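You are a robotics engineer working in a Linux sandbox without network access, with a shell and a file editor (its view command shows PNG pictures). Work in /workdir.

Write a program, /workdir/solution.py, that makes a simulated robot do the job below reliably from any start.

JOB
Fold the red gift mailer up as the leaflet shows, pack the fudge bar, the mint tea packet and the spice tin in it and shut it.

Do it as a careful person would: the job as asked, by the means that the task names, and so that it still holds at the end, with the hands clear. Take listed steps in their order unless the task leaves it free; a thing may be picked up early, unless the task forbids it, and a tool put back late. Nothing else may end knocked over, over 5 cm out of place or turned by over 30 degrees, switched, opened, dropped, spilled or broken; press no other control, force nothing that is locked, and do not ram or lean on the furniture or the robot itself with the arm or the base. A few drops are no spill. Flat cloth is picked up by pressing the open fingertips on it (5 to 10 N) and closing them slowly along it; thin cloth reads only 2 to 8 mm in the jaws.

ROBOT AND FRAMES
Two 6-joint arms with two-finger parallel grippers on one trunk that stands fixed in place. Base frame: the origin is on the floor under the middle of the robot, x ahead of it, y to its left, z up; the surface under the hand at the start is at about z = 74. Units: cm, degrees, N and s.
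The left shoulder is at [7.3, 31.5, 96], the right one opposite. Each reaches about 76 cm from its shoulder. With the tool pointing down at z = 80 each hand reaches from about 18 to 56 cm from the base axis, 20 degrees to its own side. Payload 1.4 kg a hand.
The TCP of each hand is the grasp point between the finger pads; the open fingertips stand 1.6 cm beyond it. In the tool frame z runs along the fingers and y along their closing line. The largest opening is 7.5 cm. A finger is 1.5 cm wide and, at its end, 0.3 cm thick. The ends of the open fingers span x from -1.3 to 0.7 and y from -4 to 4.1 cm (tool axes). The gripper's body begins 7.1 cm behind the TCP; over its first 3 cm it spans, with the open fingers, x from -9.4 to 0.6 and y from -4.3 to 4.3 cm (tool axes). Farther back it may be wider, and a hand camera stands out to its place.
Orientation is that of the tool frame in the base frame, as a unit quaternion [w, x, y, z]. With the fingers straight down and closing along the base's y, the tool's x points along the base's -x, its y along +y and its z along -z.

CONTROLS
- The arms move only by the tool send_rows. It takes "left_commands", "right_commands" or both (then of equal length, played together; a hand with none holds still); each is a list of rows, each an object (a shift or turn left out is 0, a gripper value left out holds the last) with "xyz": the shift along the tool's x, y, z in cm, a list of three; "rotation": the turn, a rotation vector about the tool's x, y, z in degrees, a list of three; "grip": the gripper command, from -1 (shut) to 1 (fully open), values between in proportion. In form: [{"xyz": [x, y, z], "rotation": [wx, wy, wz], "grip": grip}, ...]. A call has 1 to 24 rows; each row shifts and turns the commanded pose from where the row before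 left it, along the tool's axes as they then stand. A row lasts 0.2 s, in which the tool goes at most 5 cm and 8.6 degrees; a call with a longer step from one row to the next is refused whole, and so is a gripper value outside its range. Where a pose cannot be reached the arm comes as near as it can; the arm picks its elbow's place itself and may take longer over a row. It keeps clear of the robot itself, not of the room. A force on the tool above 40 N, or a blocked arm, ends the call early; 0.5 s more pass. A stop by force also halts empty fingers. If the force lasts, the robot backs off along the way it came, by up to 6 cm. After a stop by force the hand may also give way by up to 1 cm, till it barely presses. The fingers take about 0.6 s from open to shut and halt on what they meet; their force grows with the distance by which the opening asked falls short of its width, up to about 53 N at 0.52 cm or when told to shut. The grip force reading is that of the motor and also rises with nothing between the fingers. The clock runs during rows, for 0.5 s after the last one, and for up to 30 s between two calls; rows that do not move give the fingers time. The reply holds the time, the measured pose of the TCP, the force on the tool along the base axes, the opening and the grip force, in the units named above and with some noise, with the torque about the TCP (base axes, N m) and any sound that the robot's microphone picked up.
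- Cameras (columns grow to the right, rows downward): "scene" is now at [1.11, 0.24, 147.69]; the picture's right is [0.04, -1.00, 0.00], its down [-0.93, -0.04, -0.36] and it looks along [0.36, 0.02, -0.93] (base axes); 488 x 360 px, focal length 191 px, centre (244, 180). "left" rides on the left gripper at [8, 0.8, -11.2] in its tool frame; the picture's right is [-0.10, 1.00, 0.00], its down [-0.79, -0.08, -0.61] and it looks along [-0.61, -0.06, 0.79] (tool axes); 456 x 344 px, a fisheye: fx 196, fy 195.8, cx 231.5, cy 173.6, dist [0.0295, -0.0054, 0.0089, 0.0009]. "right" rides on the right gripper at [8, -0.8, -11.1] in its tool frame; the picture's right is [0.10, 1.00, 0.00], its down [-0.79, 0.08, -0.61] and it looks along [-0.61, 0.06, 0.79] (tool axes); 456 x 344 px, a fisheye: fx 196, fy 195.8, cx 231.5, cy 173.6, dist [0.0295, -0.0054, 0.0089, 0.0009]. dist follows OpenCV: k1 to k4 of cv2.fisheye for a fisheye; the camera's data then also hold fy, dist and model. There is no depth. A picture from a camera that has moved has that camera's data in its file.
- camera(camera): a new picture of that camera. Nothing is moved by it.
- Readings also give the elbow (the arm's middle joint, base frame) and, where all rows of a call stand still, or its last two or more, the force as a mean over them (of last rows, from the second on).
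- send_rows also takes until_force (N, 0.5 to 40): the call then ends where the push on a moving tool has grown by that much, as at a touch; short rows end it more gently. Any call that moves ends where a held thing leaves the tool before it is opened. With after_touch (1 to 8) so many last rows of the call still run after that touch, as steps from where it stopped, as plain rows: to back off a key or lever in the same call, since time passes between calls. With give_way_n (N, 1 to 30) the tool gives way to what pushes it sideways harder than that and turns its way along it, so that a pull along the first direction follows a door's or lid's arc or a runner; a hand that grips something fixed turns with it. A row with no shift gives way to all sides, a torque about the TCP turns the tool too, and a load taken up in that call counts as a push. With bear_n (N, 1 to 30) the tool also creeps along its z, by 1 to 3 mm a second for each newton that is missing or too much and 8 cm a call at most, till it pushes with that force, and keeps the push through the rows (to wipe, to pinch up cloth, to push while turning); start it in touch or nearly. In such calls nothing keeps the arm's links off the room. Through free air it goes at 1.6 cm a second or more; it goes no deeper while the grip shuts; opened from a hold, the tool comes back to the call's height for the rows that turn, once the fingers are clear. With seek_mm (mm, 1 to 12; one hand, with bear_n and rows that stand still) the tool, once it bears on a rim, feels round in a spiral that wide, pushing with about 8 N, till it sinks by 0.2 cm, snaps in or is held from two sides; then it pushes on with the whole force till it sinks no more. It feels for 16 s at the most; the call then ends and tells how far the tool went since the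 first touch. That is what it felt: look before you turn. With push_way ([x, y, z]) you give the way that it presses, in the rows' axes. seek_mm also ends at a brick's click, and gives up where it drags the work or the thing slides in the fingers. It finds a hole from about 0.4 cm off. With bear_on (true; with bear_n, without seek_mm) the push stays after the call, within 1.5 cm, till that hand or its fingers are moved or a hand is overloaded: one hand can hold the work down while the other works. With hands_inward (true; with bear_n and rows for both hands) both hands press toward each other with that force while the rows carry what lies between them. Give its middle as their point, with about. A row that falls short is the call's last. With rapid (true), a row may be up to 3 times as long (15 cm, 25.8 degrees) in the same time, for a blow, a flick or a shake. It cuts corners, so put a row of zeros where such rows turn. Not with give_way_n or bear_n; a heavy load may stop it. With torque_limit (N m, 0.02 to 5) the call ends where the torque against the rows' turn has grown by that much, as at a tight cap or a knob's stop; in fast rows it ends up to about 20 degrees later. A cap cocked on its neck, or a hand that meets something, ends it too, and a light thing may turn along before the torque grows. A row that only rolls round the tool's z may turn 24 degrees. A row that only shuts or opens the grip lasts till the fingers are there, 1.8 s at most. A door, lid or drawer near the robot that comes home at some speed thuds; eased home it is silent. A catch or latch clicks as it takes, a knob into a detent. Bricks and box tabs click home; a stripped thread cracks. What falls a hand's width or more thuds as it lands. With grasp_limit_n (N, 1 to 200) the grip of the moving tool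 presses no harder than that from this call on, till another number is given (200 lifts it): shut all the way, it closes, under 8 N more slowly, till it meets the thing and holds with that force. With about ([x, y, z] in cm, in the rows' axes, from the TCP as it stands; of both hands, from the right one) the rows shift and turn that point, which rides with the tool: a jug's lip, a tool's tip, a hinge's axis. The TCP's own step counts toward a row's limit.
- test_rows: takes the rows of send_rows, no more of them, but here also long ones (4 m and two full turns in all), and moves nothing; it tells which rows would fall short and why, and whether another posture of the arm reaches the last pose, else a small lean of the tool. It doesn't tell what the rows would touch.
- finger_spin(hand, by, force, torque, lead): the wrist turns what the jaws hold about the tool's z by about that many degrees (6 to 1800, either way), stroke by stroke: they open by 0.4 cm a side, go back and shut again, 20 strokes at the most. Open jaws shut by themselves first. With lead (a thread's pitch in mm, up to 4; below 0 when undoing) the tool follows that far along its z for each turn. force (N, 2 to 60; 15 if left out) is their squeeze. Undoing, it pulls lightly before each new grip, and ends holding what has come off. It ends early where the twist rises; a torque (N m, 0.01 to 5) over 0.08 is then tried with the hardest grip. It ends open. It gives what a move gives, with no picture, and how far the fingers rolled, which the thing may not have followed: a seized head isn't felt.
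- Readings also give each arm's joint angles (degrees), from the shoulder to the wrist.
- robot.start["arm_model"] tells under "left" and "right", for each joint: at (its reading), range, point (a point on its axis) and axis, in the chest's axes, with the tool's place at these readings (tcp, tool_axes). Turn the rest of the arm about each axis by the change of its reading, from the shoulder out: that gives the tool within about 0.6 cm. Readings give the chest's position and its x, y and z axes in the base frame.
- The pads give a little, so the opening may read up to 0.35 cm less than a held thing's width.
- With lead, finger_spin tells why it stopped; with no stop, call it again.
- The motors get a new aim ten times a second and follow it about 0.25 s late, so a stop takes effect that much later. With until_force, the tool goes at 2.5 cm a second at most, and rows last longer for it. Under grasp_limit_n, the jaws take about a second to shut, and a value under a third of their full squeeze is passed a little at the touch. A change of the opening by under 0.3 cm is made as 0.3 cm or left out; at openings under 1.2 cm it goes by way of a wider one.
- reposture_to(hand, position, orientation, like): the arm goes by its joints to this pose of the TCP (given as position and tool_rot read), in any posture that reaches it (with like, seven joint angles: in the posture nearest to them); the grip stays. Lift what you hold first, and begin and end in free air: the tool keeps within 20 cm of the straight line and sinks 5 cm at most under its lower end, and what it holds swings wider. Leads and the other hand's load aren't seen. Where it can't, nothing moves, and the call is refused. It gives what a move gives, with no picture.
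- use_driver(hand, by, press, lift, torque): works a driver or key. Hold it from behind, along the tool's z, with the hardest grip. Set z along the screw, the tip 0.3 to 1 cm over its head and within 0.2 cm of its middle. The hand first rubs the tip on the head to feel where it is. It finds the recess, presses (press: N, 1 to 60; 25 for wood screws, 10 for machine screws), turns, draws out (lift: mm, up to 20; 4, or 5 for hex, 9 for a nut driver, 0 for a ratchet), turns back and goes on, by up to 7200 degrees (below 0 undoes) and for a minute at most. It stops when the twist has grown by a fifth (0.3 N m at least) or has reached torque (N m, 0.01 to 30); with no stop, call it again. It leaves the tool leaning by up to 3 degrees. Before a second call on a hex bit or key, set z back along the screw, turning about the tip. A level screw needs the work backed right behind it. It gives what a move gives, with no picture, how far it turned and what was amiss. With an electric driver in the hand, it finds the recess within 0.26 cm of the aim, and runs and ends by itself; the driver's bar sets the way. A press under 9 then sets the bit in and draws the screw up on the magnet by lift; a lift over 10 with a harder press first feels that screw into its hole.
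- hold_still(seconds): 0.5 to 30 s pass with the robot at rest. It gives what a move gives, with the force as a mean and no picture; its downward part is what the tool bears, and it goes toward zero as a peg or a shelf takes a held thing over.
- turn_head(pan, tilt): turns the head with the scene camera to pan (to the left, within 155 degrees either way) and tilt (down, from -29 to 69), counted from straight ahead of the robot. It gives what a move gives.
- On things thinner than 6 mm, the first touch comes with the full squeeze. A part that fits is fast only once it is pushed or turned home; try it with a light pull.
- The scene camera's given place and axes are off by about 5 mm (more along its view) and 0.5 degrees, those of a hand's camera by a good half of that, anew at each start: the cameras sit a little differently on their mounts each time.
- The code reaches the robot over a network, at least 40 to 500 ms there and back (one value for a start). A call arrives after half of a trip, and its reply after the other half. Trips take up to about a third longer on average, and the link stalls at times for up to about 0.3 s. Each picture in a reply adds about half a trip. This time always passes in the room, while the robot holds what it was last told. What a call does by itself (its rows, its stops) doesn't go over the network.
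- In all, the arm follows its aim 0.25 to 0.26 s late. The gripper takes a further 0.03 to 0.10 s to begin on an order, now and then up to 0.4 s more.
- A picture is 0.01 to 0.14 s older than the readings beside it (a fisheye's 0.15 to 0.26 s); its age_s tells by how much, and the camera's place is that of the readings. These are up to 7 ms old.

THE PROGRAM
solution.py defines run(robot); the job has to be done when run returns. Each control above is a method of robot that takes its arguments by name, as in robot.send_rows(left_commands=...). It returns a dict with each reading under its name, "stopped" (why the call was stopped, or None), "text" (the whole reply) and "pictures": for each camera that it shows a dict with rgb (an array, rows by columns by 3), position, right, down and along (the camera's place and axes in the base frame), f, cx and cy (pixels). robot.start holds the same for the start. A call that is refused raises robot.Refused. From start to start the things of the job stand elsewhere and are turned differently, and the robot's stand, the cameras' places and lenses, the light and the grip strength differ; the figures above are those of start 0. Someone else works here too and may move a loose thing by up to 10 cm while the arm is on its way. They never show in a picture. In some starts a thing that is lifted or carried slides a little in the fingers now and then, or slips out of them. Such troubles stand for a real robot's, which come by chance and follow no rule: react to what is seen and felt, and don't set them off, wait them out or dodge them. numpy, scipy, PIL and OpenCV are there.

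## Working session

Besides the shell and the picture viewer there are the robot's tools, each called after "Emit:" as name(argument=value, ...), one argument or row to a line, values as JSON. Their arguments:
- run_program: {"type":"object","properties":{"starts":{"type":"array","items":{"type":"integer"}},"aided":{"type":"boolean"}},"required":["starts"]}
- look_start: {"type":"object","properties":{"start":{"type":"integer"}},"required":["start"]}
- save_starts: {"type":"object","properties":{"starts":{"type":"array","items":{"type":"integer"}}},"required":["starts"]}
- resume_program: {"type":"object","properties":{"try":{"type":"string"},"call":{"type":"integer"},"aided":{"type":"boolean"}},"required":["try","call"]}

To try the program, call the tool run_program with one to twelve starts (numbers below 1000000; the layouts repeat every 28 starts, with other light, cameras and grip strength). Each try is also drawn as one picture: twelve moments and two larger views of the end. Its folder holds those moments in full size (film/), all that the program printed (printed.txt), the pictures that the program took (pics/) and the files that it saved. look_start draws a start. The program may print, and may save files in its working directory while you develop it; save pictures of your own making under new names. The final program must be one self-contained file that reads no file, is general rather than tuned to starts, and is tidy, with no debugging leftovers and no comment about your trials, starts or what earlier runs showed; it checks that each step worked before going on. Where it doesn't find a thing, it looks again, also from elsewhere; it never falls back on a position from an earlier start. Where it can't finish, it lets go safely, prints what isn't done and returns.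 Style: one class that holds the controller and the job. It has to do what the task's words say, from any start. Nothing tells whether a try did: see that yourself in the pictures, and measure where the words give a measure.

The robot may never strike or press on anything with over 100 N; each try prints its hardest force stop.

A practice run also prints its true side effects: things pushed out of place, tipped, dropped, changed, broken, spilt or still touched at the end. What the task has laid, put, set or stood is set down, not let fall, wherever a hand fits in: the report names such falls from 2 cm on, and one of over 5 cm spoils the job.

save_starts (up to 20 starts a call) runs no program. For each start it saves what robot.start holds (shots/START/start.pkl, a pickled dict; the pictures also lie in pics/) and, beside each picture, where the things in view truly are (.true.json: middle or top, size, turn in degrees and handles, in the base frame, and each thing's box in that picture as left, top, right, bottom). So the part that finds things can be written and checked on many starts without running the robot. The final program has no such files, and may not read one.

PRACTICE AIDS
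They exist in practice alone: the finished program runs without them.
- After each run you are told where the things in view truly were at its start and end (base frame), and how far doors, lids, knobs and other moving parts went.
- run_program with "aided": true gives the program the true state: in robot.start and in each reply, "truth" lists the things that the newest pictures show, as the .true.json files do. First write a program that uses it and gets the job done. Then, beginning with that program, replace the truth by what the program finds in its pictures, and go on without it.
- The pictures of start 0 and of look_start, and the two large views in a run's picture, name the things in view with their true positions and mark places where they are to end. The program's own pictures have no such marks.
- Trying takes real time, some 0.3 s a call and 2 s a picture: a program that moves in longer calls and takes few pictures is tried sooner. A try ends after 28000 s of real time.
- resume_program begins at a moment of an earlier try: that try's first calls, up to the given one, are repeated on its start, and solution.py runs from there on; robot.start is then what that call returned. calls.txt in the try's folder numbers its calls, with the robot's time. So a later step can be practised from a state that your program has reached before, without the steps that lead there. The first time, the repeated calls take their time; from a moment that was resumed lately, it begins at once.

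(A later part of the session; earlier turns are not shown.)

```bash
cd /workdir; cat src/25_table.py src/30_start.py src/50_pack.py
```

```text
    # ---------------------------------------------------------------- the table, the leaflet and the treats

    def survey(self, view):
        """Finds the table's near edge as a line x = a + b y, and the leaflet's outline on the table."""
        ys = np.arange(-50, 50.1)
        a, b = np.meshgrid(np.arange(16, 40, .25), np.linspace(-.08, .08, 17))
        lines = np.stack(np.broadcast_arrays(a[..., None] + b[..., None] * ys, ys, TABLE), -1)
        inner, outer = (self.pixels(view, lines + [step, 0, 0]) for step in (.8, -.8))
        wood = np.hypot(sample(view['warm'], inner), sample(view['yellow'], inner)) < .15
        steps = np.clip(sample(view['light'], inner) - sample(view['light'], outer), -.2, .5) * wood * sample(view['clear'], outer)
        best = steps.sum(2).argmax()
        self.edge = np.array([a.flat[best], b.flat[best]])
        grid = self.table_grid(.5, 0)
        pixel = self.pixels(view, grid)
        paper = (sample(view['warm'] + view['yellow'], pixel) < -.27) & (sample(view['clear'], pixel) > 0)
        paper &= (grid[..., 0] > self.edge[0] + 30) & (np.abs(grid[..., 1]) < 48)
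        _, labels, stats, _ = cv2.connectedComponentsWithStats(paper.astype(np.uint8))
        large = np.isin(labels, 1 + np.flatnonzero(stats[1:, cv2.CC_STAT_AREA] > 300))
        outline = cv2.convexHull(np.argwhere(large.T).astype(np.int32)) if large.any() else np.array([[-1, -1]])
        inside = cv2.fillConvexPoly(np.zeros(large.shape, np.uint8), outline, 1)
        self.leaflet_map = (cv2.distanceTransform(1 - inside, cv2.DIST_L2, 5) - cv2.distanceTransform(inside, cv2.DIST_L2, 5)) / 2

    def from_leaflet(self, points):
        cells = np.clip((points[..., :2] - [5, -70]) * 2, 0, [179, 279]).astype(int)
        return self.leaflet_map[cells[..., 1], cells[..., 0]]

    def from_edge(self, points):
        return points[..., 0] - self.edge[0] - self.edge[1] * points[..., 1]

    def treat_marks(self, view, name, grid):
        """How much each place of a grid shows a treat's colour; for the pale fudge bar, seen from close by, also its print."""
        def closed(mark, gap):
            blot = np.ones((1 + 2 * round(gap / 2 / (grid[0, 1, 0] - grid[0, 0, 0])),) * 2, np.uint8)
            return cv2.morphologyEx((mark * clear).astype(np.float32), cv2.MORPH_CLOSE, blot)

        pixel = self.pixels(view, grid)
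        warm, yellow, clear = (sample(view[key], pixel) for key in ('warm', 'yellow', 'clear'))
        wood = (clear > 0) & (np.hypot(warm, yellow) < .25)
        if wood.any():
            warm, yellow = warm - np.median(warm[wood]), yellow - np.median(yellow[wood])
        green = np.clip(-warm / .3 - .3, 0, 1) * (yellow > -.2)
        if name == 'mint tea packet':
            return [closed(green, .8)]
        if name == 'spice tin':
            return [closed(np.clip(yellow / .4, -.2, 1) * (np.abs(warm) < .15), .8)]
        pale = (closed(green, 2) < .7) & (warm > -.3) & (sample(view['redness'], pixel) < .33)
        cream = closed(np.clip(-(warm + yellow) / .16 - .4, 0, 1) * pale, .8)
        if view['name'] not in HANDS:
            return [cream]
        ink = sample(cv2.morphologyEx(view['light'], cv2.MORPH_BLACKHAT, np.ones((7, 7), np.uint8)), pixel)
        return [cream, closed(np.clip(ink / .08 - .5, 0, 1) * pale, 1.2)]

    def match_treat(self, view, name, grid, yaws):
        """Slides a treat's shape over its marks on a grid of places; gives the best score and (x, y, yaw)."""
        cell, marks = grid[0, 1, 0] - grid[0, 0, 0], self.treat_marks(view, name, grid)
        reach = round(6.5 / cell)
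        places = np.stack(np.meshgrid(*[np.arange(-reach, reach + 1) * cell] * 2), -1)
        ray = grid.mean((0, 1)) - self.place_camera(view)[0]
        allowed = (self.from_leaflet(grid) > 2) & (self.from_edge(grid) > -1) & (np.abs(grid[..., 1]) < 60)
        allowed[:reach // 2] = allowed[-reach // 2:] = allowed[:, :reach // 2] = allowed[:, -reach // 2:] = False
        best = 0., None
        for yaw in yaws:
            if name == 'spice tin':
                outlines = [np.linalg.norm(places, axis=-1) - 1.7]
            else:
                levels = np.linspace(0, -THICK, 5)[:, None, None, None]
                cuts = (np.abs((places + levels * ray[:2] / ray[2]) @ about(UP, yaw)[:2, :2]) - TREATS[name]).max(-1)
                outlines = cuts.min(0), cuts[0] + .3
            scores = allowed
            for mark, outside in zip(marks, outlines):
                inner, ring = np.clip(.5 - outside / cell, 0, 1), np.clip(.5 - (outside - 1.2) / cell, 0, 1)
                shape = inner / inner.sum() - (ring - inner) / (ring - inner).sum()
                score = cv2.filter2D(mark, -1, shape.astype(np.float32), borderType=cv2.BORDER_REPLICATE)
                scores = scores * np.maximum(score, 0) ** (1 / len(marks))
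            if scores.max() > best[0]:
                best = scores.max(), np.array([*grid.reshape(-1, 3)[scores.argmax(), :2], yaw])
        return best

    def find_treat(self, view, name, near=None, reach=5.):
        """Where a view shows a treat on the table, anywhere or near a place, or None."""
        def patch(middle, reach, cell):
            steps = np.arange(-reach, reach + cell / 2, cell)
            return np.stack(np.broadcast_arrays(middle[0] + steps, middle[1] + steps[:, None], TABLE + THICK), -1)

        grid = self.table_grid(.5, THICK) if near is None else patch(near, reach + 3, .25)
        yaws = np.zeros(1) if name == 'spice tin' else np.arange(0, 180, 15.)
        place = self.match_treat(view, name, grid, yaws)[1]
        if place is None:
            return None
        score, place = self.match_treat(view, name, patch(place, 8, .15), place[2] + (yaws - yaws.mean()) / 7)
        self.score = score
        return place if score > (.33 if name == 'spice tin' else .4 if view['name'] in HANDS else .52) else None

    def in_box(self, view, place):
        """Whether a treat that a view shows at a place lies in the box, in truth."""
        at = self.place_camera(view)[0]
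        return self.cast(*self.unfold(self.x)[:2], at, unit([[*place[:2], TABLE + THICK] - at]))[0][0] >= 0
    # ---------------------------------------------------------------- moves in the mailer's frame

    def ground(self):
        """The mailer's frame as it would lie flat on the table."""
        return np.array([*self.x[:2], TABLE]), turn(self.x[5] * UP)

    def placed(self, hand, stop, frame=None):
        """A stop written for the right hand in the mailer's frame, as one for this hand in the base frame."""
        origin, axes = frame or self.ground()
        axes, stop = axes * [SIDE[hand], 1, 1], dict(stop)
        if 'at' in stop:
            stop['at'] = origin + axes @ np.asarray(stop['at'], float)
        if 'rot' in stop:
            stop['rot'] = axes @ stop['rot'] * [1, SIDE[hand], 1]
        if 'push' in stop:
            stop['push'] = axes @ np.asarray(stop['push'], float)
        if 'pad' in stop:
            stop['pad'] = np.asarray(stop['pad']) * [1, SIDE[hand], 1]
        return stop

    def work(self, hand, *stops, offset=TIP, pace=2.5, grip=None, **options):
        offset = np.asarray(offset) * [1, SIDE[hand], 1]
        self.move(hand, *[self.placed(hand, stop) for stop in stops], offset=offset, pace=pace, grip=grip, **options)

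    def local(self, hand, offset=TIP):
        """Where a tool point is in the mailer's frame, mirrored for the left hand."""
        origin, axes = self.ground()
        return (self.point(hand, np.asarray(offset) * [1, SIDE[hand], 1]) - origin) @ axes * [SIDE[hand], 1, 1]

    def reach(self, hand, *stops, offset=TIP, grip=None, **options):
        """Takes a hand by its joints through stops in the base frame."""
        goals = [self.posture(hand, stop['at'], stop['rot'], offset) for stop in stops]
        if any(goal is None for goal in goals):
            raise Trouble(f"the {hand} hand cannot reach {np.round(stops[-1]['at']).tolist()}")
        self.play({hand: self.swing(hand, goals, grip)}, **options)

    def travel(self, hand, *stops, offset=TIP, grip=None, frame=None, **options):
        self.reach(hand, *[self.placed(hand, stop, frame) for stop in stops], offset=np.asarray(offset) * [1, SIDE[hand], 1],
                   grip=grip, **options)

    def square(self, x=0., y=0.):
        """The frame of a mailer that lies at (x, y) with its lid away from the robot."""
        return np.array([x, y, TABLE]), about(UP, -90)

    def park(self, *hands):
        routes = {}
        for hand in hands:
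            stop = self.placed(hand, dict(at=(44, 29, 17), rot=aim(-90, 10, -10)), self.square())
            if np.linalg.norm(self.point(hand) - stop['at']) > 2:
                routes[hand] = self.swing(hand, [self.posture(hand, stop['at'], stop['rot'])], 1)
        if routes:
            self.play(routes)

    # ---------------------------------------------------------------- finding the blank

    def find_blank(self):
        """Finds the flat blank from the head, wherever it lies and however it is turned."""
        view = self.shoot('scene')
        self.x[:2] = 42, 0
        self.x = self.search(view, range(0, 360, 4))
        self.doubt(3)
        result = self.fit([view])
        if result['share'] < .5:
            raise Trouble('the blank is not in sight')
        self.accept([view], result)
        return view

    def calibrate(self):
        """Learns the errors of the arms and the cameras from pictures of the flat blank, which must lie still."""
        self.park(*HANDS)
        self.reading = self.robot.turn_head(pan=0, tilt=60)
        self.find_blank()
        origin, axes = self.frame()
        middle = origin + axes @ [0, 5, 0]
        frame = self.square(np.clip(middle[0] - 4, 35, 38), np.clip(middle[1], -4, 4))
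        views = []
        for hand in HANDS:
            for at, rot in (((8, 6, 10), aim(0, 40, -20)), ((2, 2, 12), aim(0, 15)), ((3, 8, 10), aim(-90, 0, -15)),
                            ((9, 4, 8), aim(-60, 10, 5)), ((8, 4, 9), aim(-150, 25))):
                self.travel(hand, dict(at=at, rot=rot), frame=frame)
                views.append(self.steady_shot(hand))
            self.park(hand)
        views.append(self.find_blank())
        result = self.fit(views, (14, 12, 10, 8, 6, 5, 4, 3, 3, 2, 2, 1.5, 1.5, 1.5), fingers=True)
        self.log(f"calibrated {result['share']:.2f}")
        if result['share'] > .7 and np.abs(self.frame()[0] - origin).max() < 1 and np.abs(self.frame()[1] - axes).max() < .05:
            self.accept(views, result)
            self.survey(views[-1])
            self.blank_place = self.work_place()

    # ---------------------------------------------------------------- handling the treats

    def locate(self, name):
        """Looks for a treat on the table from the head, then from each hand. Keeps track of the others too."""
        for pan in (0, 35, -35):
            self.reading = self.robot.turn_head(pan=pan, tilt=60)
            view = self.shoot('scene')
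            place = self.find_treat(view, name)
            if place is not None:
                break
        for other in self.treats.keys() - {name}:
            seen = self.find_treat(view, other, self.treats[other], 10)
            if seen is not None:
                self.treats[other] = seen
        if pan:
            self.reading = self.robot.turn_head(pan=0, tilt=60)
        for hand, x, y in [(hand, x, y) for hand in HANDS for x, y in ((46, 48), (44, 32), (28, 36))]:
            if place is None:
                self.travel(hand, dict(at=(x, y, 18), rot=aim(-70, 5, -15)), frame=self.square())
                place = self.find_treat(self.steady_shot(hand), name, self.point(hand), 12)
                self.park(hand)
        if place is None:
            raise Trouble(f'the {name} is nowhere to be seen')
        self.treats[name] = place

    def steady_shot(self, hand):
        self.set_grip(hand, None)
        return self.shoot(hand)

    def homeward(self, hand, place):
        """Distance and azimuth from a place to an arm's base."""
        way = complex(*(self.arms[hand]['points'][0, :2] - place[:2]))
        return abs(way), np.degrees(np.angle(way))

    def grip_stop(self, place, grasp, height=0.):
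        """The stop of the fingertips for a treat at (x, y, yaw)."""
        _, flip, skew, lean = grasp
        return dict(at=np.array([*place[:2], TABLE + height]), rot=leaning(place[2] + flip + skew, lean))

    def is_free(self, name, yaw):
        """Whether the open fingers come down clear of the other treats."""
        fingers = np.array([(x, y) for x in (-1.5, 0, 1.5) for y in (-4.1, 4.1)]) @ about(UP, -yaw)[:2, :2] + self.treats[name][:2]
        return all((np.abs((fingers - place[:2]) @ about(UP, place[2])[:2, :2]) - TREATS[other]).max(1).min() > .8
                   for other, place in self.treats.items() if other != name)

    def can_grasp(self, place, grasp):
        return all(self.can_reach(grasp[0], **self.grip_stop(place, grasp, height)) for height in (0, 9))

    def choose_grasp(self, name, square):
        """The best grasp (hand, flip, skew, lean) of a treat; square ones alone will do for packing it."""
        place, options = self.treats[name], []
        round_one = name == 'spice tin'
        for hand in HANDS:
            distance, home = self.homeward(hand, place)
            for flip in np.arange(0, 360, 15 if round_one else 180):
                for skew in (0,) if round_one else (0, -8, 8) if square else (0, -8, 8, -16, 16):
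                    aside = abs((place[2] + flip + skew - home + 180) % 360 - 180)
                    if aside < 115 and distance < 66 and self.is_free(name, place[2] + flip + skew):
                        options += [(.15 * abs(skew) + .05 * abs(lean - 28) + .02 * aside + .1 * distance, (hand, flip, skew, lean))
                                    for lean in ((28, 24, 32) if square else (28, 36, 15, 5, -8, -20, -32))]
        return next((grasp for _, grasp in sorted(options) if self.can_grasp(place, grasp)), None)

    def pick(self, name, grasp):
        """Takes a treat gently, after a close look at it. Tells whether the hand has it."""
        hand = grasp[0]
        self.reach(hand, self.grip_stop(self.treats[name], grasp, 9), offset=NOSE, grip=1)
        for height in (6, 3):
            self.move(hand, self.grip_stop(self.treats[name], grasp, height), offset=NOSE)
            before, place = self.treats[name], self.find_treat(self.steady_shot(hand), name, self.treats[name])
            self.log(f'{name} {np.round(before, 1)} seen {place if place is None else np.round(place, 1)} {self.score:.2f} {grasp[2:]}')
            if place is None or np.linalg.norm(place[:2] - before[:2]) > 3:
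                return self.retreat(hand)
            self.treats[name] = np.r_[place[:2], before[2] + (place[2] - before[2] + 90) % 180 - 90]
        place = self.treats[name]
        self.move(hand, self.grip_stop(place, grasp, 2.6), dict(self.grip_stop(place, grasp), pace=.6), dict(push=-2.5 * UP, rows=2),
                  offset=NOSE)
        touch = self.point(hand, NOSE)[2] - TABLE
        if touch < 1.2:
            self.move(hand, dict(self.grip_stop(place, grasp, touch + .35), rows=2), offset=NOSE)
            self.set_grip(hand, -1, grasp_limit_n=4)
            self.wait(1)
            self.log(f"gripped {self.reading[hand + '_gripper_width']} {self.reading[hand + '_finger_force']} {touch:.1f}", hand, NOSE)
            if self.holds(hand, name):
                return True
        return self.retreat(hand)

    def holds(self, hand, name):
        return -.7 < self.reading[hand + '_gripper_width'] - 2 * TREATS[name][1] < 1.2

    def retreat(self, hand, height=10.):
        """Opens a hand, lifts it straight up and parks it."""
        self.set_grip(hand, 1, grasp_limit_n=200)
        self.move(hand, dict(at=[*self.point(hand, NOSE)[:2], TABLE + height]), offset=NOSE)
        self.park(hand)

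    def carry(self, hand, name, *stops):
        """Moves a treat, and tells whether the hand still has it."""
        try:
            self.move(hand, *stops, offset=NOSE, pace=2, carrying=True)
        except Trouble:
            self.log('carry failed')
            return False
        return self.holds(hand, name)

    def shift_treat(self, name, grasp, room):
        """Sets a treat down where there is room, lengthwise toward the shoulder."""
        hand, flip, skew, _ = grasp
        others = [place[:2] for other, place in self.treats.items() if other != name]
        spots = [np.array([x, -SIDE[hand] * y]) for x in np.arange(max(self.edge[0] + 8, 36), 55) for y in range(30, 49)]
        spots.sort(key=lambda spot: .05 * np.linalg.norm(spot - self.treats[name][:2]) + max(8 - room(spot), 0)
                   + sum(2 * max(12 - np.linalg.norm(spot - other), 0) for other in others))
        places = [np.r_[spot, self.homeward(hand, spot)[1] - flip - skew] for spot in spots]
        place = next((place for place in places if self.can_grasp(place, grasp)), None)
        if place is None:
            raise Trouble(f'there is no room for the {name}')
        if self.pick(name, grasp):
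            if self.carry(hand, name, self.grip_stop(self.treats[name], grasp, 3.5), self.grip_stop(place, grasp, 3.5)):
                self.carry(hand, name, dict(self.grip_stop(place, grasp, .4), pace=.6), dict(push=-1.5 * UP, rows=2))
            self.log('set', hand, NOSE)
            self.retreat(hand, 7)

    def rake_way(self, name):
        """The hand, azimuth and length for raking a treat: toward a shoulder, or lengthwise if it is near already."""
        place = self.treats[name]
        hand = min(HANDS, key=lambda hand: self.homeward(hand, place))
        distance, home = self.homeward(hand, place)
        if distance > 55:
            return hand, home, distance - 51
        way = home + (place[2] - home + 90) % 180 - 90
        return hand, way + 180 * (self.from_edge(place + 11 * heading(way)) < 6), 11

    def make_way(self, name, room):
        """Moves off another treat that lies beside this one, or where it is to be raked. Tells whether it did."""
        def apart(at):
            return np.linalg.norm(path - at[:2], axis=1).min()

        _, way, length = self.rake_way(name)
        path = self.treats[name][:2] + np.linspace(0, length, 9)[:, None] * heading(way)[:2]
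        for other, place in self.treats.items():
            grasp = other != name and apart(place) < 11 and self.choose_grasp(other, False)
            if grasp:
                self.log(f'make way: {other}')
                self.shift_treat(other, grasp, lambda at: min(room(at), apart(at) - 6))
                return True
        return False

    def rake(self, name):
        """Draws a treat along the table, with the shut fingers over its far edge."""
        def stop(beyond, height):
            return dict(at=np.array([*place[:2], TABLE + height]) - (depth + beyond) * heading(way), rot=rot)

        place, (hand, way, length) = self.treats[name], self.rake_way(name)
        depth = min(TREATS[name] / (np.abs(heading(way - place[2])[:2]) + 1e-6))
        for beyond, lean, side in itertools.product((3, 2, 1, 0), (40, 50, 60, 25, 10, -15), (1, -1)):
            rot = about(heading(way + 90), lean) @ aim(way + 90 * side * SIDE[hand])
            body = stop(beyond, 0)['at'] + np.vstack(self.hand_hulls(0)) @ rot.T
            ends = stop(beyond, 1), stop(beyond, 5), stop(-length, 1)
            if self.from_leaflet(body).min() > 1 and all(self.can_reach(hand, **end) for end in ends):
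                self.reach(hand, stop(beyond - 6, 10), offset=NOSE, grip=-1)
                self.move(hand, stop(beyond, 4), dict(stop(beyond, .7), pace=.6), dict(stop(-length, .7), pace=1), offset=NOSE)
                self.log(f'raked {beyond} {lean} {way:.0f} {length:.0f}', hand, NOSE)
                self.move(hand, stop(2 - length, 3), stop(2 - length, 11), offset=NOSE)
                return self.park(hand)
        raise Trouble(f'the {name} is out of reach')

    def clear_table(self, goal):
        """Moves the treats that would be in the way to the table's sides."""
        poses = [(complex(*self.x[:2]), self.x[5])] + [push[5:] for push in self.plan_pushes(goal)]
        taken = np.concatenate([place + np.exp(1j * yaw) * self.outline() for place, yaw in poses]
                               + [goal[0] - 1j * np.array([35 - 16j, 35 + 2j, 22 + 24j, -22 + 24j, -35 + 2j, -35 - 16j])])
        taken = cv2.convexHull(np.column_stack([taken.real, taken.imag]).astype(np.float32))
        for name in TREATS:
            self.locate(name)
        for name in sorted(TREATS, key=lambda name: self.treats[name][0]):
            self.stage(name, lambda at: -cv2.pointPolygonTest(taken, (float(at[0]), float(at[1])), True))

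    def stage(self, name, room):
        """Makes sure that a treat lies where there is room and where a square grasp gets it. Gives that grasp."""
        for _ in range(8):
            self.locate(name)
            grasp = self.choose_grasp(name, True)
            if grasp and room(self.treats[name]) > 5:
                return grasp
            grasp = grasp or self.choose_grasp(name, False)
            if grasp:
                self.shift_treat(name, grasp, room)
            elif not self.make_way(name, room):
                self.rake(name)
        raise Trouble(f'the {name} cannot be moved aside')

    def pack(self, name):
        """Lays a treat in the box."""
        def stop(x, y, z):
            origin, axes = self.ground()
            return dict(at=origin + axes @ [x, y, z], rot=leaning(np.degrees(self.x[5]) - 90, grasp[3]))

        grasp = self.stage(name, lambda at: np.abs(at[1] - self.x[1]) - 17)
        if not self.pick(name, grasp):
            return
        hand, (x, y, level) = grasp[0], PACKED_AT[name]
        beside = 22 * np.sign(self.x[1] - self.treats[name][1])
        if not self.carry(hand, name, self.grip_stop(self.treats[name], grasp, 3.5), stop(beside, -1, 3.5)):
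            return self.retreat(hand)
        self.look()
        if self.carry(hand, name, stop(beside, -1, 9.8), stop(x, -1, 9.8), stop(x, -.5, 8.6), dict(stop(x, .5, level + 2.8), pace=1)):
            self.carry(hand, name, dict(stop(x, y, level + 1.3), pace=.6), dict(stop(x, y, level + .3), pace=.6),
                       dict(push=-1.5 * UP, rows=2))
        self.log('laid', hand, NOSE)
        self.set_grip(hand, (2 * TREATS[name][1] + .9) / 3.75 - 1, grasp_limit_n=200)
        x, y, z = (self.point(hand, NOSE) - self.ground()[0]) @ self.ground()[1]
        self.move(hand, stop(x, y, max(z, level + 2.5)), stop(x, min(y, -1), 10), stop(beside, -2, 11), offset=NOSE, pace=1.5)
        self.park(hand)
        view = self.look(1)
        place = self.find_treat(view, name)
        if abs(x) < 9 if place is None else self.in_box(view, place):
            del self.treats[name]
            self.packed.add(name)
```

```bash
cd /workdir; cat src/40_fold.py
```

```text
    # ---------------------------------------------------------------- holding and lifting panels

    def hold(self, hand, x, y, rot, grip=-1, force=21.):
        """Pins the mailer to the table with the fingertips, no harder than the soft arm can bear."""
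        if self.local(OTHER[hand])[0] < 12:
            self.park(OTHER[hand])
        self.travel(hand, dict(at=(x, y, self.headroom()), rot=rot), offset=NOSE, grip=grip)
        q = self.route(hand, [self.placed(hand, dict(at=(x, y, 0)))], NOSE)[-1][0]
        force = min(force, 11.8 / np.linalg.norm(self.compliance(hand, q, NOSE)[2]))
        self.work(hand, dict(at=(x, y, 2.3)), dict(at=(x, y, .3), pace=.5), dict(push=(0, 0, -force)), offset=NOSE)
        self.pinned[hand] = -force * UP, NOSE
        self.expect_tip(False)
        before = self.x[:2].copy()
        self.look(1.5)
        self.log(f'hold {force:.0f}', hand, NOSE)
        if np.linalg.norm(self.x[:2] - before) > 2.5:
            raise Trouble('the blank has moved')

    def headroom(self):
        """The height at which the fingers pass over the base, which the lid's weight may tip up."""
        return 14. if self.angle('front') > 45 else 9.

    def unhold(self, hand):
        self.pinned.pop(hand, None)
        x, y, _ = self.local(hand, NOSE)
        self.work(hand, dict(at=(x, y, .5)), dict(at=(x, y, self.headroom())), offset=NOSE)

    def wait(self, seconds):
        self.note(self.robot.hold_still(seconds=seconds))

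    def urge(self, hand, stop, offset, most, step=2.):
        """Pushes harder and harder, up to some force, while a stiff crease keeps the finger short of a stop."""
        way = unit(stop['push'])
        for force in np.arange(np.linalg.norm(stop['push']), most, step):
            if (stop['at'] - self.local(hand, offset)) @ way > .15:
                self.work(hand, dict(stop, push=force * way, rows=3), offset=offset)

    def review(self, name, rest):
        """Aims farther next time if a crease was bent, but sprang back to less than it should rest at."""
        short = rest - self.angle(name)
        self.beyond[name] += np.clip(short / .62, 0, 9) * (short < 35)

    def lag(self, hand, offset=TIP):
        """How far card keeps a finger from where it was sent."""
        offset = np.asarray(offset) * [1, SIDE[hand], 1]
        p, rot = self.chain(hand, self.goal[hand])[:2]
        return np.linalg.norm(p + rot @ offset - self.point(hand, offset))

    def check(self, hand, offset, most):
        if self.lag(hand, offset) > most:
            raise Trouble(f'the {hand} hand is caught')

    def seat(self, hand, edge, outward, rot, offset, force):
        """Sets a fingertip on the table and presses it on a flat panel's edge, to lift that by friction."""
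        start = edge + .9 * outward
        self.travel(hand, dict(at=start + [0, 0, 5], rot=rot), offset=offset, grip=1)
        self.work(hand, dict(at=start + [0, 0, 1.6]), dict(at=start, pace=.4), dict(push=(0, 0, -5), rows=2),
                  dict(at=edge, push=-3 * outward - 4 * UP, rows=3), dict(push=-force * outward - 6 * UP, rows=3),
                  dict(push=-force * outward, rows=2), offset=offset)
        self.log('seated', hand, offset)

    def hook_stop(self, edge, axes, side, moment, reach, depth, tilt):
        """Where a finger goes to bear on the far edge of a panel that turns about x: on its pad, or, steeper, its tip.

        side is 1 for a panel behind its crease and -1 for one in front, reach its length and tilt the pad's lean.
        """
        along = side * axes[:, 1]
        slope = np.degrees(np.arctan2(along[2], side * along[1])) % 360
        if 85 - tilt < slope < 300:
            return dict(at=edge - depth * along, push=moment / (reach - depth) * axes[:, 2], pace=1.2)
        down, rise = np.array([0, -side * np.tan(np.radians(tilt)), -1]), np.radians(tilt + 5)
        force = moment / reach / np.sin(np.radians(slope) + rise) + np.interp(slope, (20, 55), (2.5, 0)) * (moment > 0)
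        return dict(at=edge + down * np.clip(edge[2] - .1, 0, depth), pace=1,
                    push=min(force, 7) * np.array([0, -side * np.cos(rise), np.sin(rise)]))

    # ---------------------------------------------------------------- front and back walls

    def wing_stop(self, back, load=1., tip=0., moment=22., depth=2.):
        """The stop that holds the back wall at an angle by the root of a wing, with the base tipped forward."""
        edge, axes = bent('lid', (9.9, 22.85, 0), back=back, lid=self.angle('lid') + 9 * load)
        pivot, tipped = np.array([0, -5.65, 0]), about((1, 0, 0), tip)
        stop = self.hook_stop(pivot + tipped @ (edge - pivot), tipped @ axes, 1, moment * load, 17.4, depth, 5)
        return dict(stop, rot=about(UP, -np.interp(stop['at'][1], (10, 21), (0, 20))) @ aim(0, 40, 5))

    def hook_wing(self, hand):
        stop = self.wing_stop(self.angle('back'), 0)
        behind = stop['at'] + [.8, 2, 0]
        self.travel(hand, dict(at=behind + [6, -1, 3], rot=stop['rot']), offset=FAR_PAD, grip=1)
        self.work(hand, dict(at=behind, pace=1.2), stop, dict(push=(0, np.interp(self.angle('back'), (10, 40), (-3, -1)), 0), rows=2),
                  offset=FAR_PAD)

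    def leave_wing(self, hand, stops):
        """Lets the lid back along some stops, and draws the hand off to the side."""
        stops = [dict(stop, push=(0, 0, 0), pace=2) for stop in stops]
        last = stops[-1]['at']
        self.work(hand, *stops, dict(at=last + [1, 1.5, 0]), dict(at=last + [11, 1.5, 3]), offset=FAR_PAD)

    def crease_back(self, hand, force=6.):
        """Lifts the lid by friction on a wing's edge, so that its creases keep a bend."""
        self.hold(OTHER[hand], 0, -2.5, aim(0, 35))
        edge, outward = np.array([10.2, 22.66, 0]), heading(70.3)
        self.seat(hand, edge, outward, about(UP, -20) @ aim(0, 40, 5), FAR_PAD, force)
        stops = []
        for angle in (2, 5, 9, 14, 20, 26, 32, 38, 44):
            at = bent('lid', edge, back=angle, lid=min(.4 * angle, 9))[0]
            inward = min(force, 1.3 / np.tan(np.radians(max(angle - 6, 1))))
            upward = 1.3 * bent('back', edge, back=1.1 * angle)[1][:, 2]
            stops.append(dict(at=at, push=upward - inward * unit(at * [0, 1, 1] + [6, -5.65, 0]), pace=.7))
        self.work(hand, *stops, offset=FAR_PAD)
        self.log('lifted', hand, FAR_PAD)
        self.wait(3)
        at = self.local(hand, FAR_PAD)
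        self.work(hand, dict(at=at + [0, 1, 0]), dict(at=at + [4, 2, 0]), dict(at=at + [12, 0, 2]), offset=FAR_PAD)
        self.expect(7, back=13, lid=0)
        self.look()
        self.unhold(OTHER[hand])

    def crease_front(self, hand):
        """Pins the front wall and lifts the rest of the blank by a wing, so that the front crease keeps a bend."""
        def lifted(angle, radius, pull):
            outward, onward = heading(angle)[[2, 0, 1]], heading(angle + 90)[[2, 0, 1]]
            return dict(at=[9.9, -5.65, 0] + radius * outward, push=pull * (outward + .5 * onward), pace=1)

        self.hold(OTHER[hand], 0, -7.8, aim(0, 25))
        back, shut = self.angle('back'), FAR_PAD * [1, .02, 1]
        self.hook_wing(hand)
        stops = [self.wing_stop(angle, 1, tip, 18, 3) for angle, tip in ((back + 2, 0), (20, 0), (30, 0), (42, 1), (52, 2), (62, 3))]
        self.work(hand, *stops, dict(stops[-1], pad=shut), offset=FAR_PAD)
        self.set_grip(hand, -1, grasp_limit_n=30)
        self.log(f"wing held {self.reading[hand + '_gripper_width']}", hand, shut)
        self.work(hand, lifted(52, 22.8, 2), lifted(62, 23.6, 2.5), lifted(73, 24, 2.5), offset=shut)
        self.log('tipped', hand, shut)
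        self.wait(4)
        self.work(hand, lifted(58, 23.6, 1), offset=shut)
        self.unhold(OTHER[hand])
        self.work(hand, dict(lifted(54, 23.6, 0), pad=FAR_PAD), offset=shut, grasp_limit_n=200)
        self.leave_wing(hand, [self.wing_stop(angle, 0, tip) for angle, tip in ((30, 22), (24, 12), (18, 5), (15, 0))])
        self.expect(8, front=20, back=22)
        self.look(2)

    def front_stop(self, angle, moment=22.):
        edge, axes = bent('front', (4, -12.95, 0), front=angle)
        tilt, depth = np.interp(angle, (25, 70), (3, 12)), np.clip(edge[2] - .4, .3, 1.7)
        return dict(self.hook_stop(edge, axes, -1, moment, 7.3, depth, tilt), rot=about(UP, tilt - 12) @ aim(0, 25, -tilt))

    def fold_front(self, hand):
        """Sweeps the front wall well past upright, since it springs back."""
        self.hold(OTHER[hand], 4, 3.6, aim(0, 35, 8))
        start, target = self.angle('front'), 138 + self.beyond['front']
        if start < 8:
            return self.unhold(OTHER[hand])
        first = self.front_stop(start, 0)
        self.travel(hand, dict(first, at=(23, -6, 12)), dict(first, at=first['at'] + [0, -.3, 6]), offset=NEAR_PAD, grip=1)
        self.work(hand, dict(at=first['at'] + [0, -1.2, 2.5]), dict(at=first['at'] + [0, -1.2, 0], pace=1), dict(first, pace=.6),
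                  dict(push=(0, 3, 0), rows=2),
                  *[self.front_stop(angle) for angle in np.linspace(start + 5, target, 14)], offset=NEAR_PAD)
        self.urge(hand, self.front_stop(target), NEAR_PAD, 9)
        self.log('over', hand, NEAR_PAD)
        self.wait(8)
        self.log('held', hand, NEAR_PAD)
        stops = [self.front_stop(angle, 0) for angle in np.linspace(target, 55, 6)]
        self.work(hand, *stops, dict(at=stops[-1]['at'] + [3, -1, 7]), dict(at=(20, -10, 14)), offset=NEAR_PAD)
        self.expect(8, front=78)
        self.look()
        self.review('front', 80)
        self.unhold(OTHER[hand])

    def sweep_wing(self, hand, target):
        start = self.angle('back')
        self.hook_wing(hand)
        self.work(hand, self.wing_stop(start + 3), *[self.wing_stop(angle) for angle in np.linspace(start + 14, target, 10)],
                  offset=FAR_PAD)
        self.log('swept', hand, FAR_PAD)

    def raise_back(self, hand, target=72):
        """Sweeps the back wall up by a wing, as far as the lid keeps clear of a hand on the base."""
        self.hold(OTHER[hand], 4, -1.5, aim(0, 35))
        self.sweep_wing(hand, target)
        self.wait(3)
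        self.leave_wing(hand, [self.wing_stop(angle, 0) for angle in np.linspace(target, .5 * target, 6)])
        self.expect(9, back=32)
        self.expect(4, lid=self.angle('lid'))
        self.look()
        self.unhold(OTHER[hand])

    def back_stop(self, angle, moment=24.):
        at, axes = bent('back', (7, 11.7, -.3), back=angle)
        return dict(at=at, push=moment / 6 * axes[:, 2], pace=1)

    def fold_back(self, hand):
        """Sweeps the back wall over by a wing, then slides down onto the wall itself and presses it nearly flat."""
        self.hold(OTHER[hand], 20.6, 0, aim(-90), grip=.2, force=26)
        self.hooked, target = hand, 155 + self.beyond['back']
        self.sweep_wing(hand, 130)
        at, axes = bent('lid', (7, 19, -.3), back=132, lid=self.angle('lid') + 9)
        self.work(hand, dict(self.wing_stop(130), pad=NOSE), dict(at=at, push=1.8 * axes[:, 2], pace=1), self.back_stop(134),
                  offset=FAR_PAD)
        self.log('slid', hand, NOSE)
        self.work(hand, *[self.back_stop(angle) for angle in np.linspace(140, target, 4)], offset=NOSE)
        self.log('over', hand, NOSE)
        self.urge(hand, self.back_stop(target), NOSE, 22)
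        self.log(f'urged {np.linalg.norm(self.force[hand]):.0f}', hand, NOSE)
        self.wait(8)
        stops = [dict(self.back_stop(angle, 0), rot=aim(0, 45, lean)) for angle, lean in ((145, 5), (130, 8), (115, 15))]
        self.work(hand, *stops, dict(self.back_stop(115), at=stops[-1]['at'] + [4, 0, 0], push=(0, 0, 0)), offset=NOSE)
        self.log('back', hand, NOSE)
        self.work(hand, dict(at=(17, 5, 7)), dict(at=(22, 3, 10), rot=aim(0, 40)), offset=NOSE)
        self.expect(8, back=92)
        self.expect(4, lid=0)
        self.expect(6, front=self.angle('front') + 5)
        for side in HANDS:
            self.expect(15, side, back_ear=-22)
        self.look(1)
        self.review('back', 92)
        self.unhold(OTHER[hand])

    # ---------------------------------------------------------------- ears and sides

    def take_front(self, hand, force=14.):
        """Holds the mailer by its front wall, upright and pressed on the table, and draws it to the best place."""
        if self.front_holder == hand:
            return
        self.free_hands()
        rot = aim(0, 38, self.angle('front') - 87 if self.done else -3)
        self.travel(hand, dict(at=(18, -6, 14), rot=rot), grip=.2)
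        self.look(1)
        y = bent('front', (0, -11.5, 0), front=self.angle('front'))[0][1]
        upright = y if self.done else -5.9
        self.work(hand, dict(at=(4, y, 9.5)), dict(at=(3.2, y, 4.2), pace=1.2), dict(at=(3.2, upright, 4.2), pace=.5))
        self.set_grip(hand, -1, grasp_limit_n=200)
        self.front_holder = hand
        if np.abs(self.x[:2] - BOX_PLACE).max() > 1 or abs(np.cos(self.x[5])) > .04:
            self.x[[0, 1, 5]] = *BOX_PLACE, -np.pi / 2
            self.work(hand, dict(at=(3.2, upright, 4.2), rot=rot, pace=.7))
        self.work(hand, dict(push=(0, 0, -force)))
        self.pinned[hand] = -force * UP, TIP
        self.expect(3, front=self.angle('front') if self.done else 87)
        self.look(1)
        self.log(f"front held {self.reading[hand + '_gripper_width']}", hand)

    def straighten_front(self):
        """Turns the hand on the front wall about that wall's crease, till the wall stands upright."""
        hand, (origin, axes) = self.front_holder, self.ground()
        p, rot = self.chain(hand, self.joints(hand))[:2]
        crease, swing = origin + axes @ [0, -5.65, 0], about(-axes[:, 0], min(88 - self.angle('front'), 7))
        self.move(hand, dict(at=crease + swing @ (p + rot @ TIP - crease), rot=swing @ rot, push=self.pinned[hand][0], rows=4))
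        self.expect(3, front=87.5)
        self.look(1)

    def leave_front(self):
        hand, self.front_holder = self.front_holder, None
        self.pinned.pop(hand, None)
        x, y, z = self.local(hand)
        self.work(hand, dict(at=(x, y, z)))
        self.set_grip(hand, .2)
        self.work(hand, dict(at=(x + 1, y - .5, 9.5)), dict(at=(18, y, 14)))
        if not self.done:
            self.expect(6, front=80)

    def free_hands(self):
        if self.front_holder:
            self.leave_front()
        self.park(*HANDS)

    def ear_stop(self, wall, angle, load=1.):
        """The finger bears low on the ear, where it bends the wall least."""
        side, height = -1 if wall == 'front' else 1, 1.3
        at, axes = bent(wall + '_ear', (13, side * (5.65 + height), -.6), **{wall: self.angle(wall), wall + '_ear': angle})
        yaw = np.interp(angle, (60, 150), (0, -25) if wall == 'back' else (0, -6))
        push = np.interp(angle, (80, 130), (2.4, 1.8)) * (axes[:, 2] + np.interp(angle, (50, 110), (.1, -.3)) * UP)
        return dict(at=at, rot=about(UP, yaw) @ aim(-90, 60), push=load * push, pace=1)

    def lean_back(self, hand):
        """Leans the back wall outward a little, so that its ears don't drag on the flat sides."""
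        self.travel(hand, dict(at=(18, 0, 9), rot=about(UP, -50) @ aim(-90, 58)), grip=-1)
        self.work(hand, dict(at=(7, 1.5, 6)), dict(at=(7, 6.6, 5.3), pace=1), dict(at=(7, 2, 6)), dict(at=(20, 1, 9)))
        self.expect(6, back=min(self.angle('back') - 8, 80))
        self.look()

    def fold_ear(self, hand, wall):
        """Pokes an ear round, well into the box, since it springs back."""
        self.take_front(OTHER[hand])
        if wall == 'back' and self.angle('back') > 84:
            self.lean_back(hand)
        name = f'{hand} {wall} ear'
        start, target = self.angle(name), 156 + min(self.beyond[name], 14)
        first = self.ear_stop(wall, start - 8, 0)
        first['at'] += [0, (-1 if wall == 'front' else 1) * (1.5 - 1.5 * np.sin(np.radians(min(start, 0)))), 0]
        self.travel(hand, dict(first, at=first['at'] + [7, 0, 3]), grip=-1)
        stops = [self.ear_stop(wall, angle) for angle in np.linspace(start, target - 12, 10)]
        self.work(hand, dict(first, pace=1.5), *stops[:6])
        if self.lag(hand) > 2.2:
            self.work(hand, dict(at=self.local(hand) + [9, 0, 2]))
            self.expect(4, back=self.angle('back') + 8 * (wall == 'back'))
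            return self.look()
        self.work(hand, *stops[6:])
        self.urge(hand, self.ear_stop(wall, target, .6), TIP, 4, .5)
        self.log('over', hand)
        self.wait(6)
        self.log('held', hand)
        short = max(self.lag(hand) - 1, 0)
        stops = [dict(self.ear_stop(wall, angle, 0), pace=2) for angle in np.linspace(target - 20, 75, 4)]
        self.work(hand, *stops, dict(at=stops[-1]['at'] + [9, 0, 3]))
        self.expect(6 + 4 * short, hand, **{wall + '_ear': max(93 - 25 * short, 50)})
        if wall == 'back' and not self.done:
            self.expect(5, back=self.angle('back') - 3)
        self.look()
        self.review(name, 92)

    def crease_side(self, hand, target=57., force=7., y=-3.):
        """Lifts a side's far edge by friction, so that it stays high enough for a finger to get under."""
        def stop(angle, along, across):
            at, axes = bent('inner', (24.2, y, .1), top=.27 * angle, inner=.73 * angle)
            return dict(at=at, rot=aim(-90, 9, -angle / 4), push=across * axes[:, 2] - along * axes[:, 0], pace=.6)

        pad = np.array([.1, -3.75, 1.6])
        self.seat(hand, np.array([24.2, y, 0]), np.array([1, 0, 0]), aim(-90, 9), pad, force)
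        self.work(hand, *[stop(angle, np.interp(angle, (20, 55), (force, 3)), 1.9) for angle in np.linspace(4, target, 9)], offset=pad)
        self.log('lifted', hand, pad)
        self.wait(3)
        self.work(hand, *[dict(stop(angle, 0, 0), pace=1.5) for angle in (.7 * target, .4 * target)], offset=pad)
        self.work(hand, dict(at=self.local(hand, pad) + [8, 0, 1]), dict(at=(33, y, 8)), offset=pad)
        self.expect(10, hand, inner=20)
        self.expect(2, hand, top=0, outer=0)
        self.look()

    def open_wing(self, hand):
        """Pushes a wing and then the lid backward, out of the way of the rising side."""
        def stop(x, lid, wing, force=0.):
            at, _ = bent('wing', (x, 19, .7), back=self.angle('back'), lid=lid, wing=wing)
            return dict(at=at, rot=about(UP, -5 if x > 9 else -15) @ aim(-120, 68), push=(0, force, 0), pace=1)

        lid = self.angle('lid')
        first = stop(13, lid, max(self.angle(hand + ' wing'), 5) + 25)
        self.travel(hand, dict(first, at=first['at'] + [9, -1, 0]), grip=-1)
        self.work(hand, dict(first, pace=2), stop(13, lid, 0), stop(13, min(lid, 0), -28, 1))
        self.log('opened', hand)
        self.work(hand, stop(12, lid + 6, 0), stop(7.2, lid + 6, 0), stop(7.2, -14, 0, 2.5))
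        self.log('leaned', hand)
        self.work(hand, stop(7.2, 12, 0), dict(at=first['at'] + [9, 0, 0]))
        self.expect(7, hand, wing=-8)
        self.expect(5, lid=-5)
        self.look()

    def straighten_back(self, hand):
        """Pushes the back wall nearly upright again from under the wing; its crease's friction keeps it there."""
        behind = bent('back', (0, 9.1, -2.2), back=max(self.angle('back'), 65))[0][1]
        last = dict(at=np.array([7.6, 6.7 - np.radians(self.beyond['upright']) * 3.3, 3.3]), push=np.array([0, -1.5, 0]), pace=.7)
        self.travel(hand, dict(at=(17, 1, 7), rot=about(UP, 2) @ aim(-90, 73)), grip=-1)
        self.work(hand, dict(at=(11.5, behind, 3.7), pace=1.5), dict(at=(7.6, behind, 3.3), pace=1.5), last)
        self.urge(hand, last, TIP, 4, 1)
        self.log('straight', hand)
        self.work(hand, dict(at=(7.6, 8, 3.3)), dict(at=(11.5, 8, 3.7)), dict(at=(20, -1, 8)))
        self.expect(5, back=87)
        self.look()
        self.beyond['upright'] += np.clip(87 - self.angle('back'), -4, 4)

    def roll_side(self, hand, y=-2.3):
        """Raises an outer wall, then rolls its inner wall over between the fingers and squeezes it home."""
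        def under(outer, radius):
            at, axes = bent('outer', (9.33 + radius, y, -.2), outer=outer)
            return dict(at=at, push=14 / radius * axes[:, 2], pace=.9)

        def over(roll, top, radius, lean, width=0.):
            way, face = heading(90 + roll)[[0, 2, 1]], heading(roll)[[0, 2, 1]]
            at = np.array([9.33, y, 7.45]) + .68 * heading(90 + top)[[0, 2, 1]] + radius * way + CARD / 2 * face
            width = max(width, (9.55 - at[0]) / np.cos(np.radians(lean)))
            return dict(at=at, rot=aim(-90, lean, -21), pad=np.array([0, width / 2, 1.6]), pace=.7,
                        push=-face * np.interp(roll, (10, 35), (2, 15 / (radius + .6))) * [roll < 90, 0, 1])

        self.travel(hand, dict(at=(29, y, 3), rot=aim(-90, 55, -20)), grip=-1)
        self.work(hand, dict(at=(25, y, .9)), dict(at=(19, y, 1.1), pace=1.5))
        self.log('under', hand)
        self.work(hand, *[under(*stage) for stage in ((25, 8), (38, 6.5), (50, 6), (62, 6), (75, 6), (87, 6.5))])
        self.log('up', hand)
        self.check(hand, TIP, 1)
        last = TIP
        for stage in ((8, 0, 1.5, 55, 3), (35, 20, 1.6, 50, 3.5), (55, 38, 1.6, 42, 3.5), (75, 55, 1.6, 32, 3.5),
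                      (100, 75, 1.7, 20), (120, 85, 2.2, 12), (135, 88, 3.5, 8), (150, 88, 4.5, 3, 3.3)):
            stop = over(*stage)
            self.work(hand, stop, offset=last)
            last = stop['pad']
            self.log(f"{stage[0]} {self.reading[hand + '_gripper_width']}", hand, last)
            self.check(hand, last, 2)
        self.work(hand, dict(at=(8.2, -1.3, 1.1), rot=aim(-90, 0, -21), pace=.6))
        self.set_grip(hand, -1, grasp_limit_n=30)
        self.work(hand, dict(at=(8.6, -1.3, 1.1), rows=6))
        self.log(f"squeezed {self.reading[hand + '_gripper_width']}", hand)

    def latch_side(self, hand, clicks):
        """Pinches a rolled side, which brings its tabs over their slots, and draws it down till they click."""
        grasp = dict(at=(8.8, -1.3, 3.6), rot=aim(-90, 0, -21))
        squeeze = 5
        for _ in range(3):
            self.set_grip(hand, -.45)
            self.work(hand, dict(grasp, pace=1.5))
            self.set_grip(hand, -1, grasp_limit_n=squeeze)
            self.wait(1)
            self.log(f"pinch {squeeze} {self.reading[hand + '_finger_force']}", hand)
            for force in (8, 14, 20, 24, 28, 32):
                if self.clicks < clicks + 2 and self.local(hand)[2] > 2:
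                    self.work(hand, dict(grasp, push=-force * UP, rows=3))
            self.log(f"drawn {np.linalg.norm(self.force[hand]):.0f} {self.reading[hand + '_gripper_width']} {self.reading[hand + '_finger_force']}", hand)
            squeeze += 3 * (self.local(hand)[2] <= 2)
            self.work(hand, dict(at=self.local(hand), rows=2))
            if self.clicks > clicks:
                break
        x = self.local(hand)[0] + .1
        self.set_grip(hand, -.3, grasp_limit_n=200)
        self.work(hand, dict(at=(x, -1.3, 9.5)), dict(at=(x + 1, -1.5, 11)), dict(at=(22, -4, 13)))
        if self.clicks > clicks:
            self.done.add(hand)
            self.expect(.5, hand, outer=89.7, top=80.5, inner=99, front_ear=89.5, back_ear=89.5)
            self.expect(1, front=89.5, back=89.5)
        else:
            self.expect(8, hand, outer=88, top=65, inner=112)
        self.look()
```

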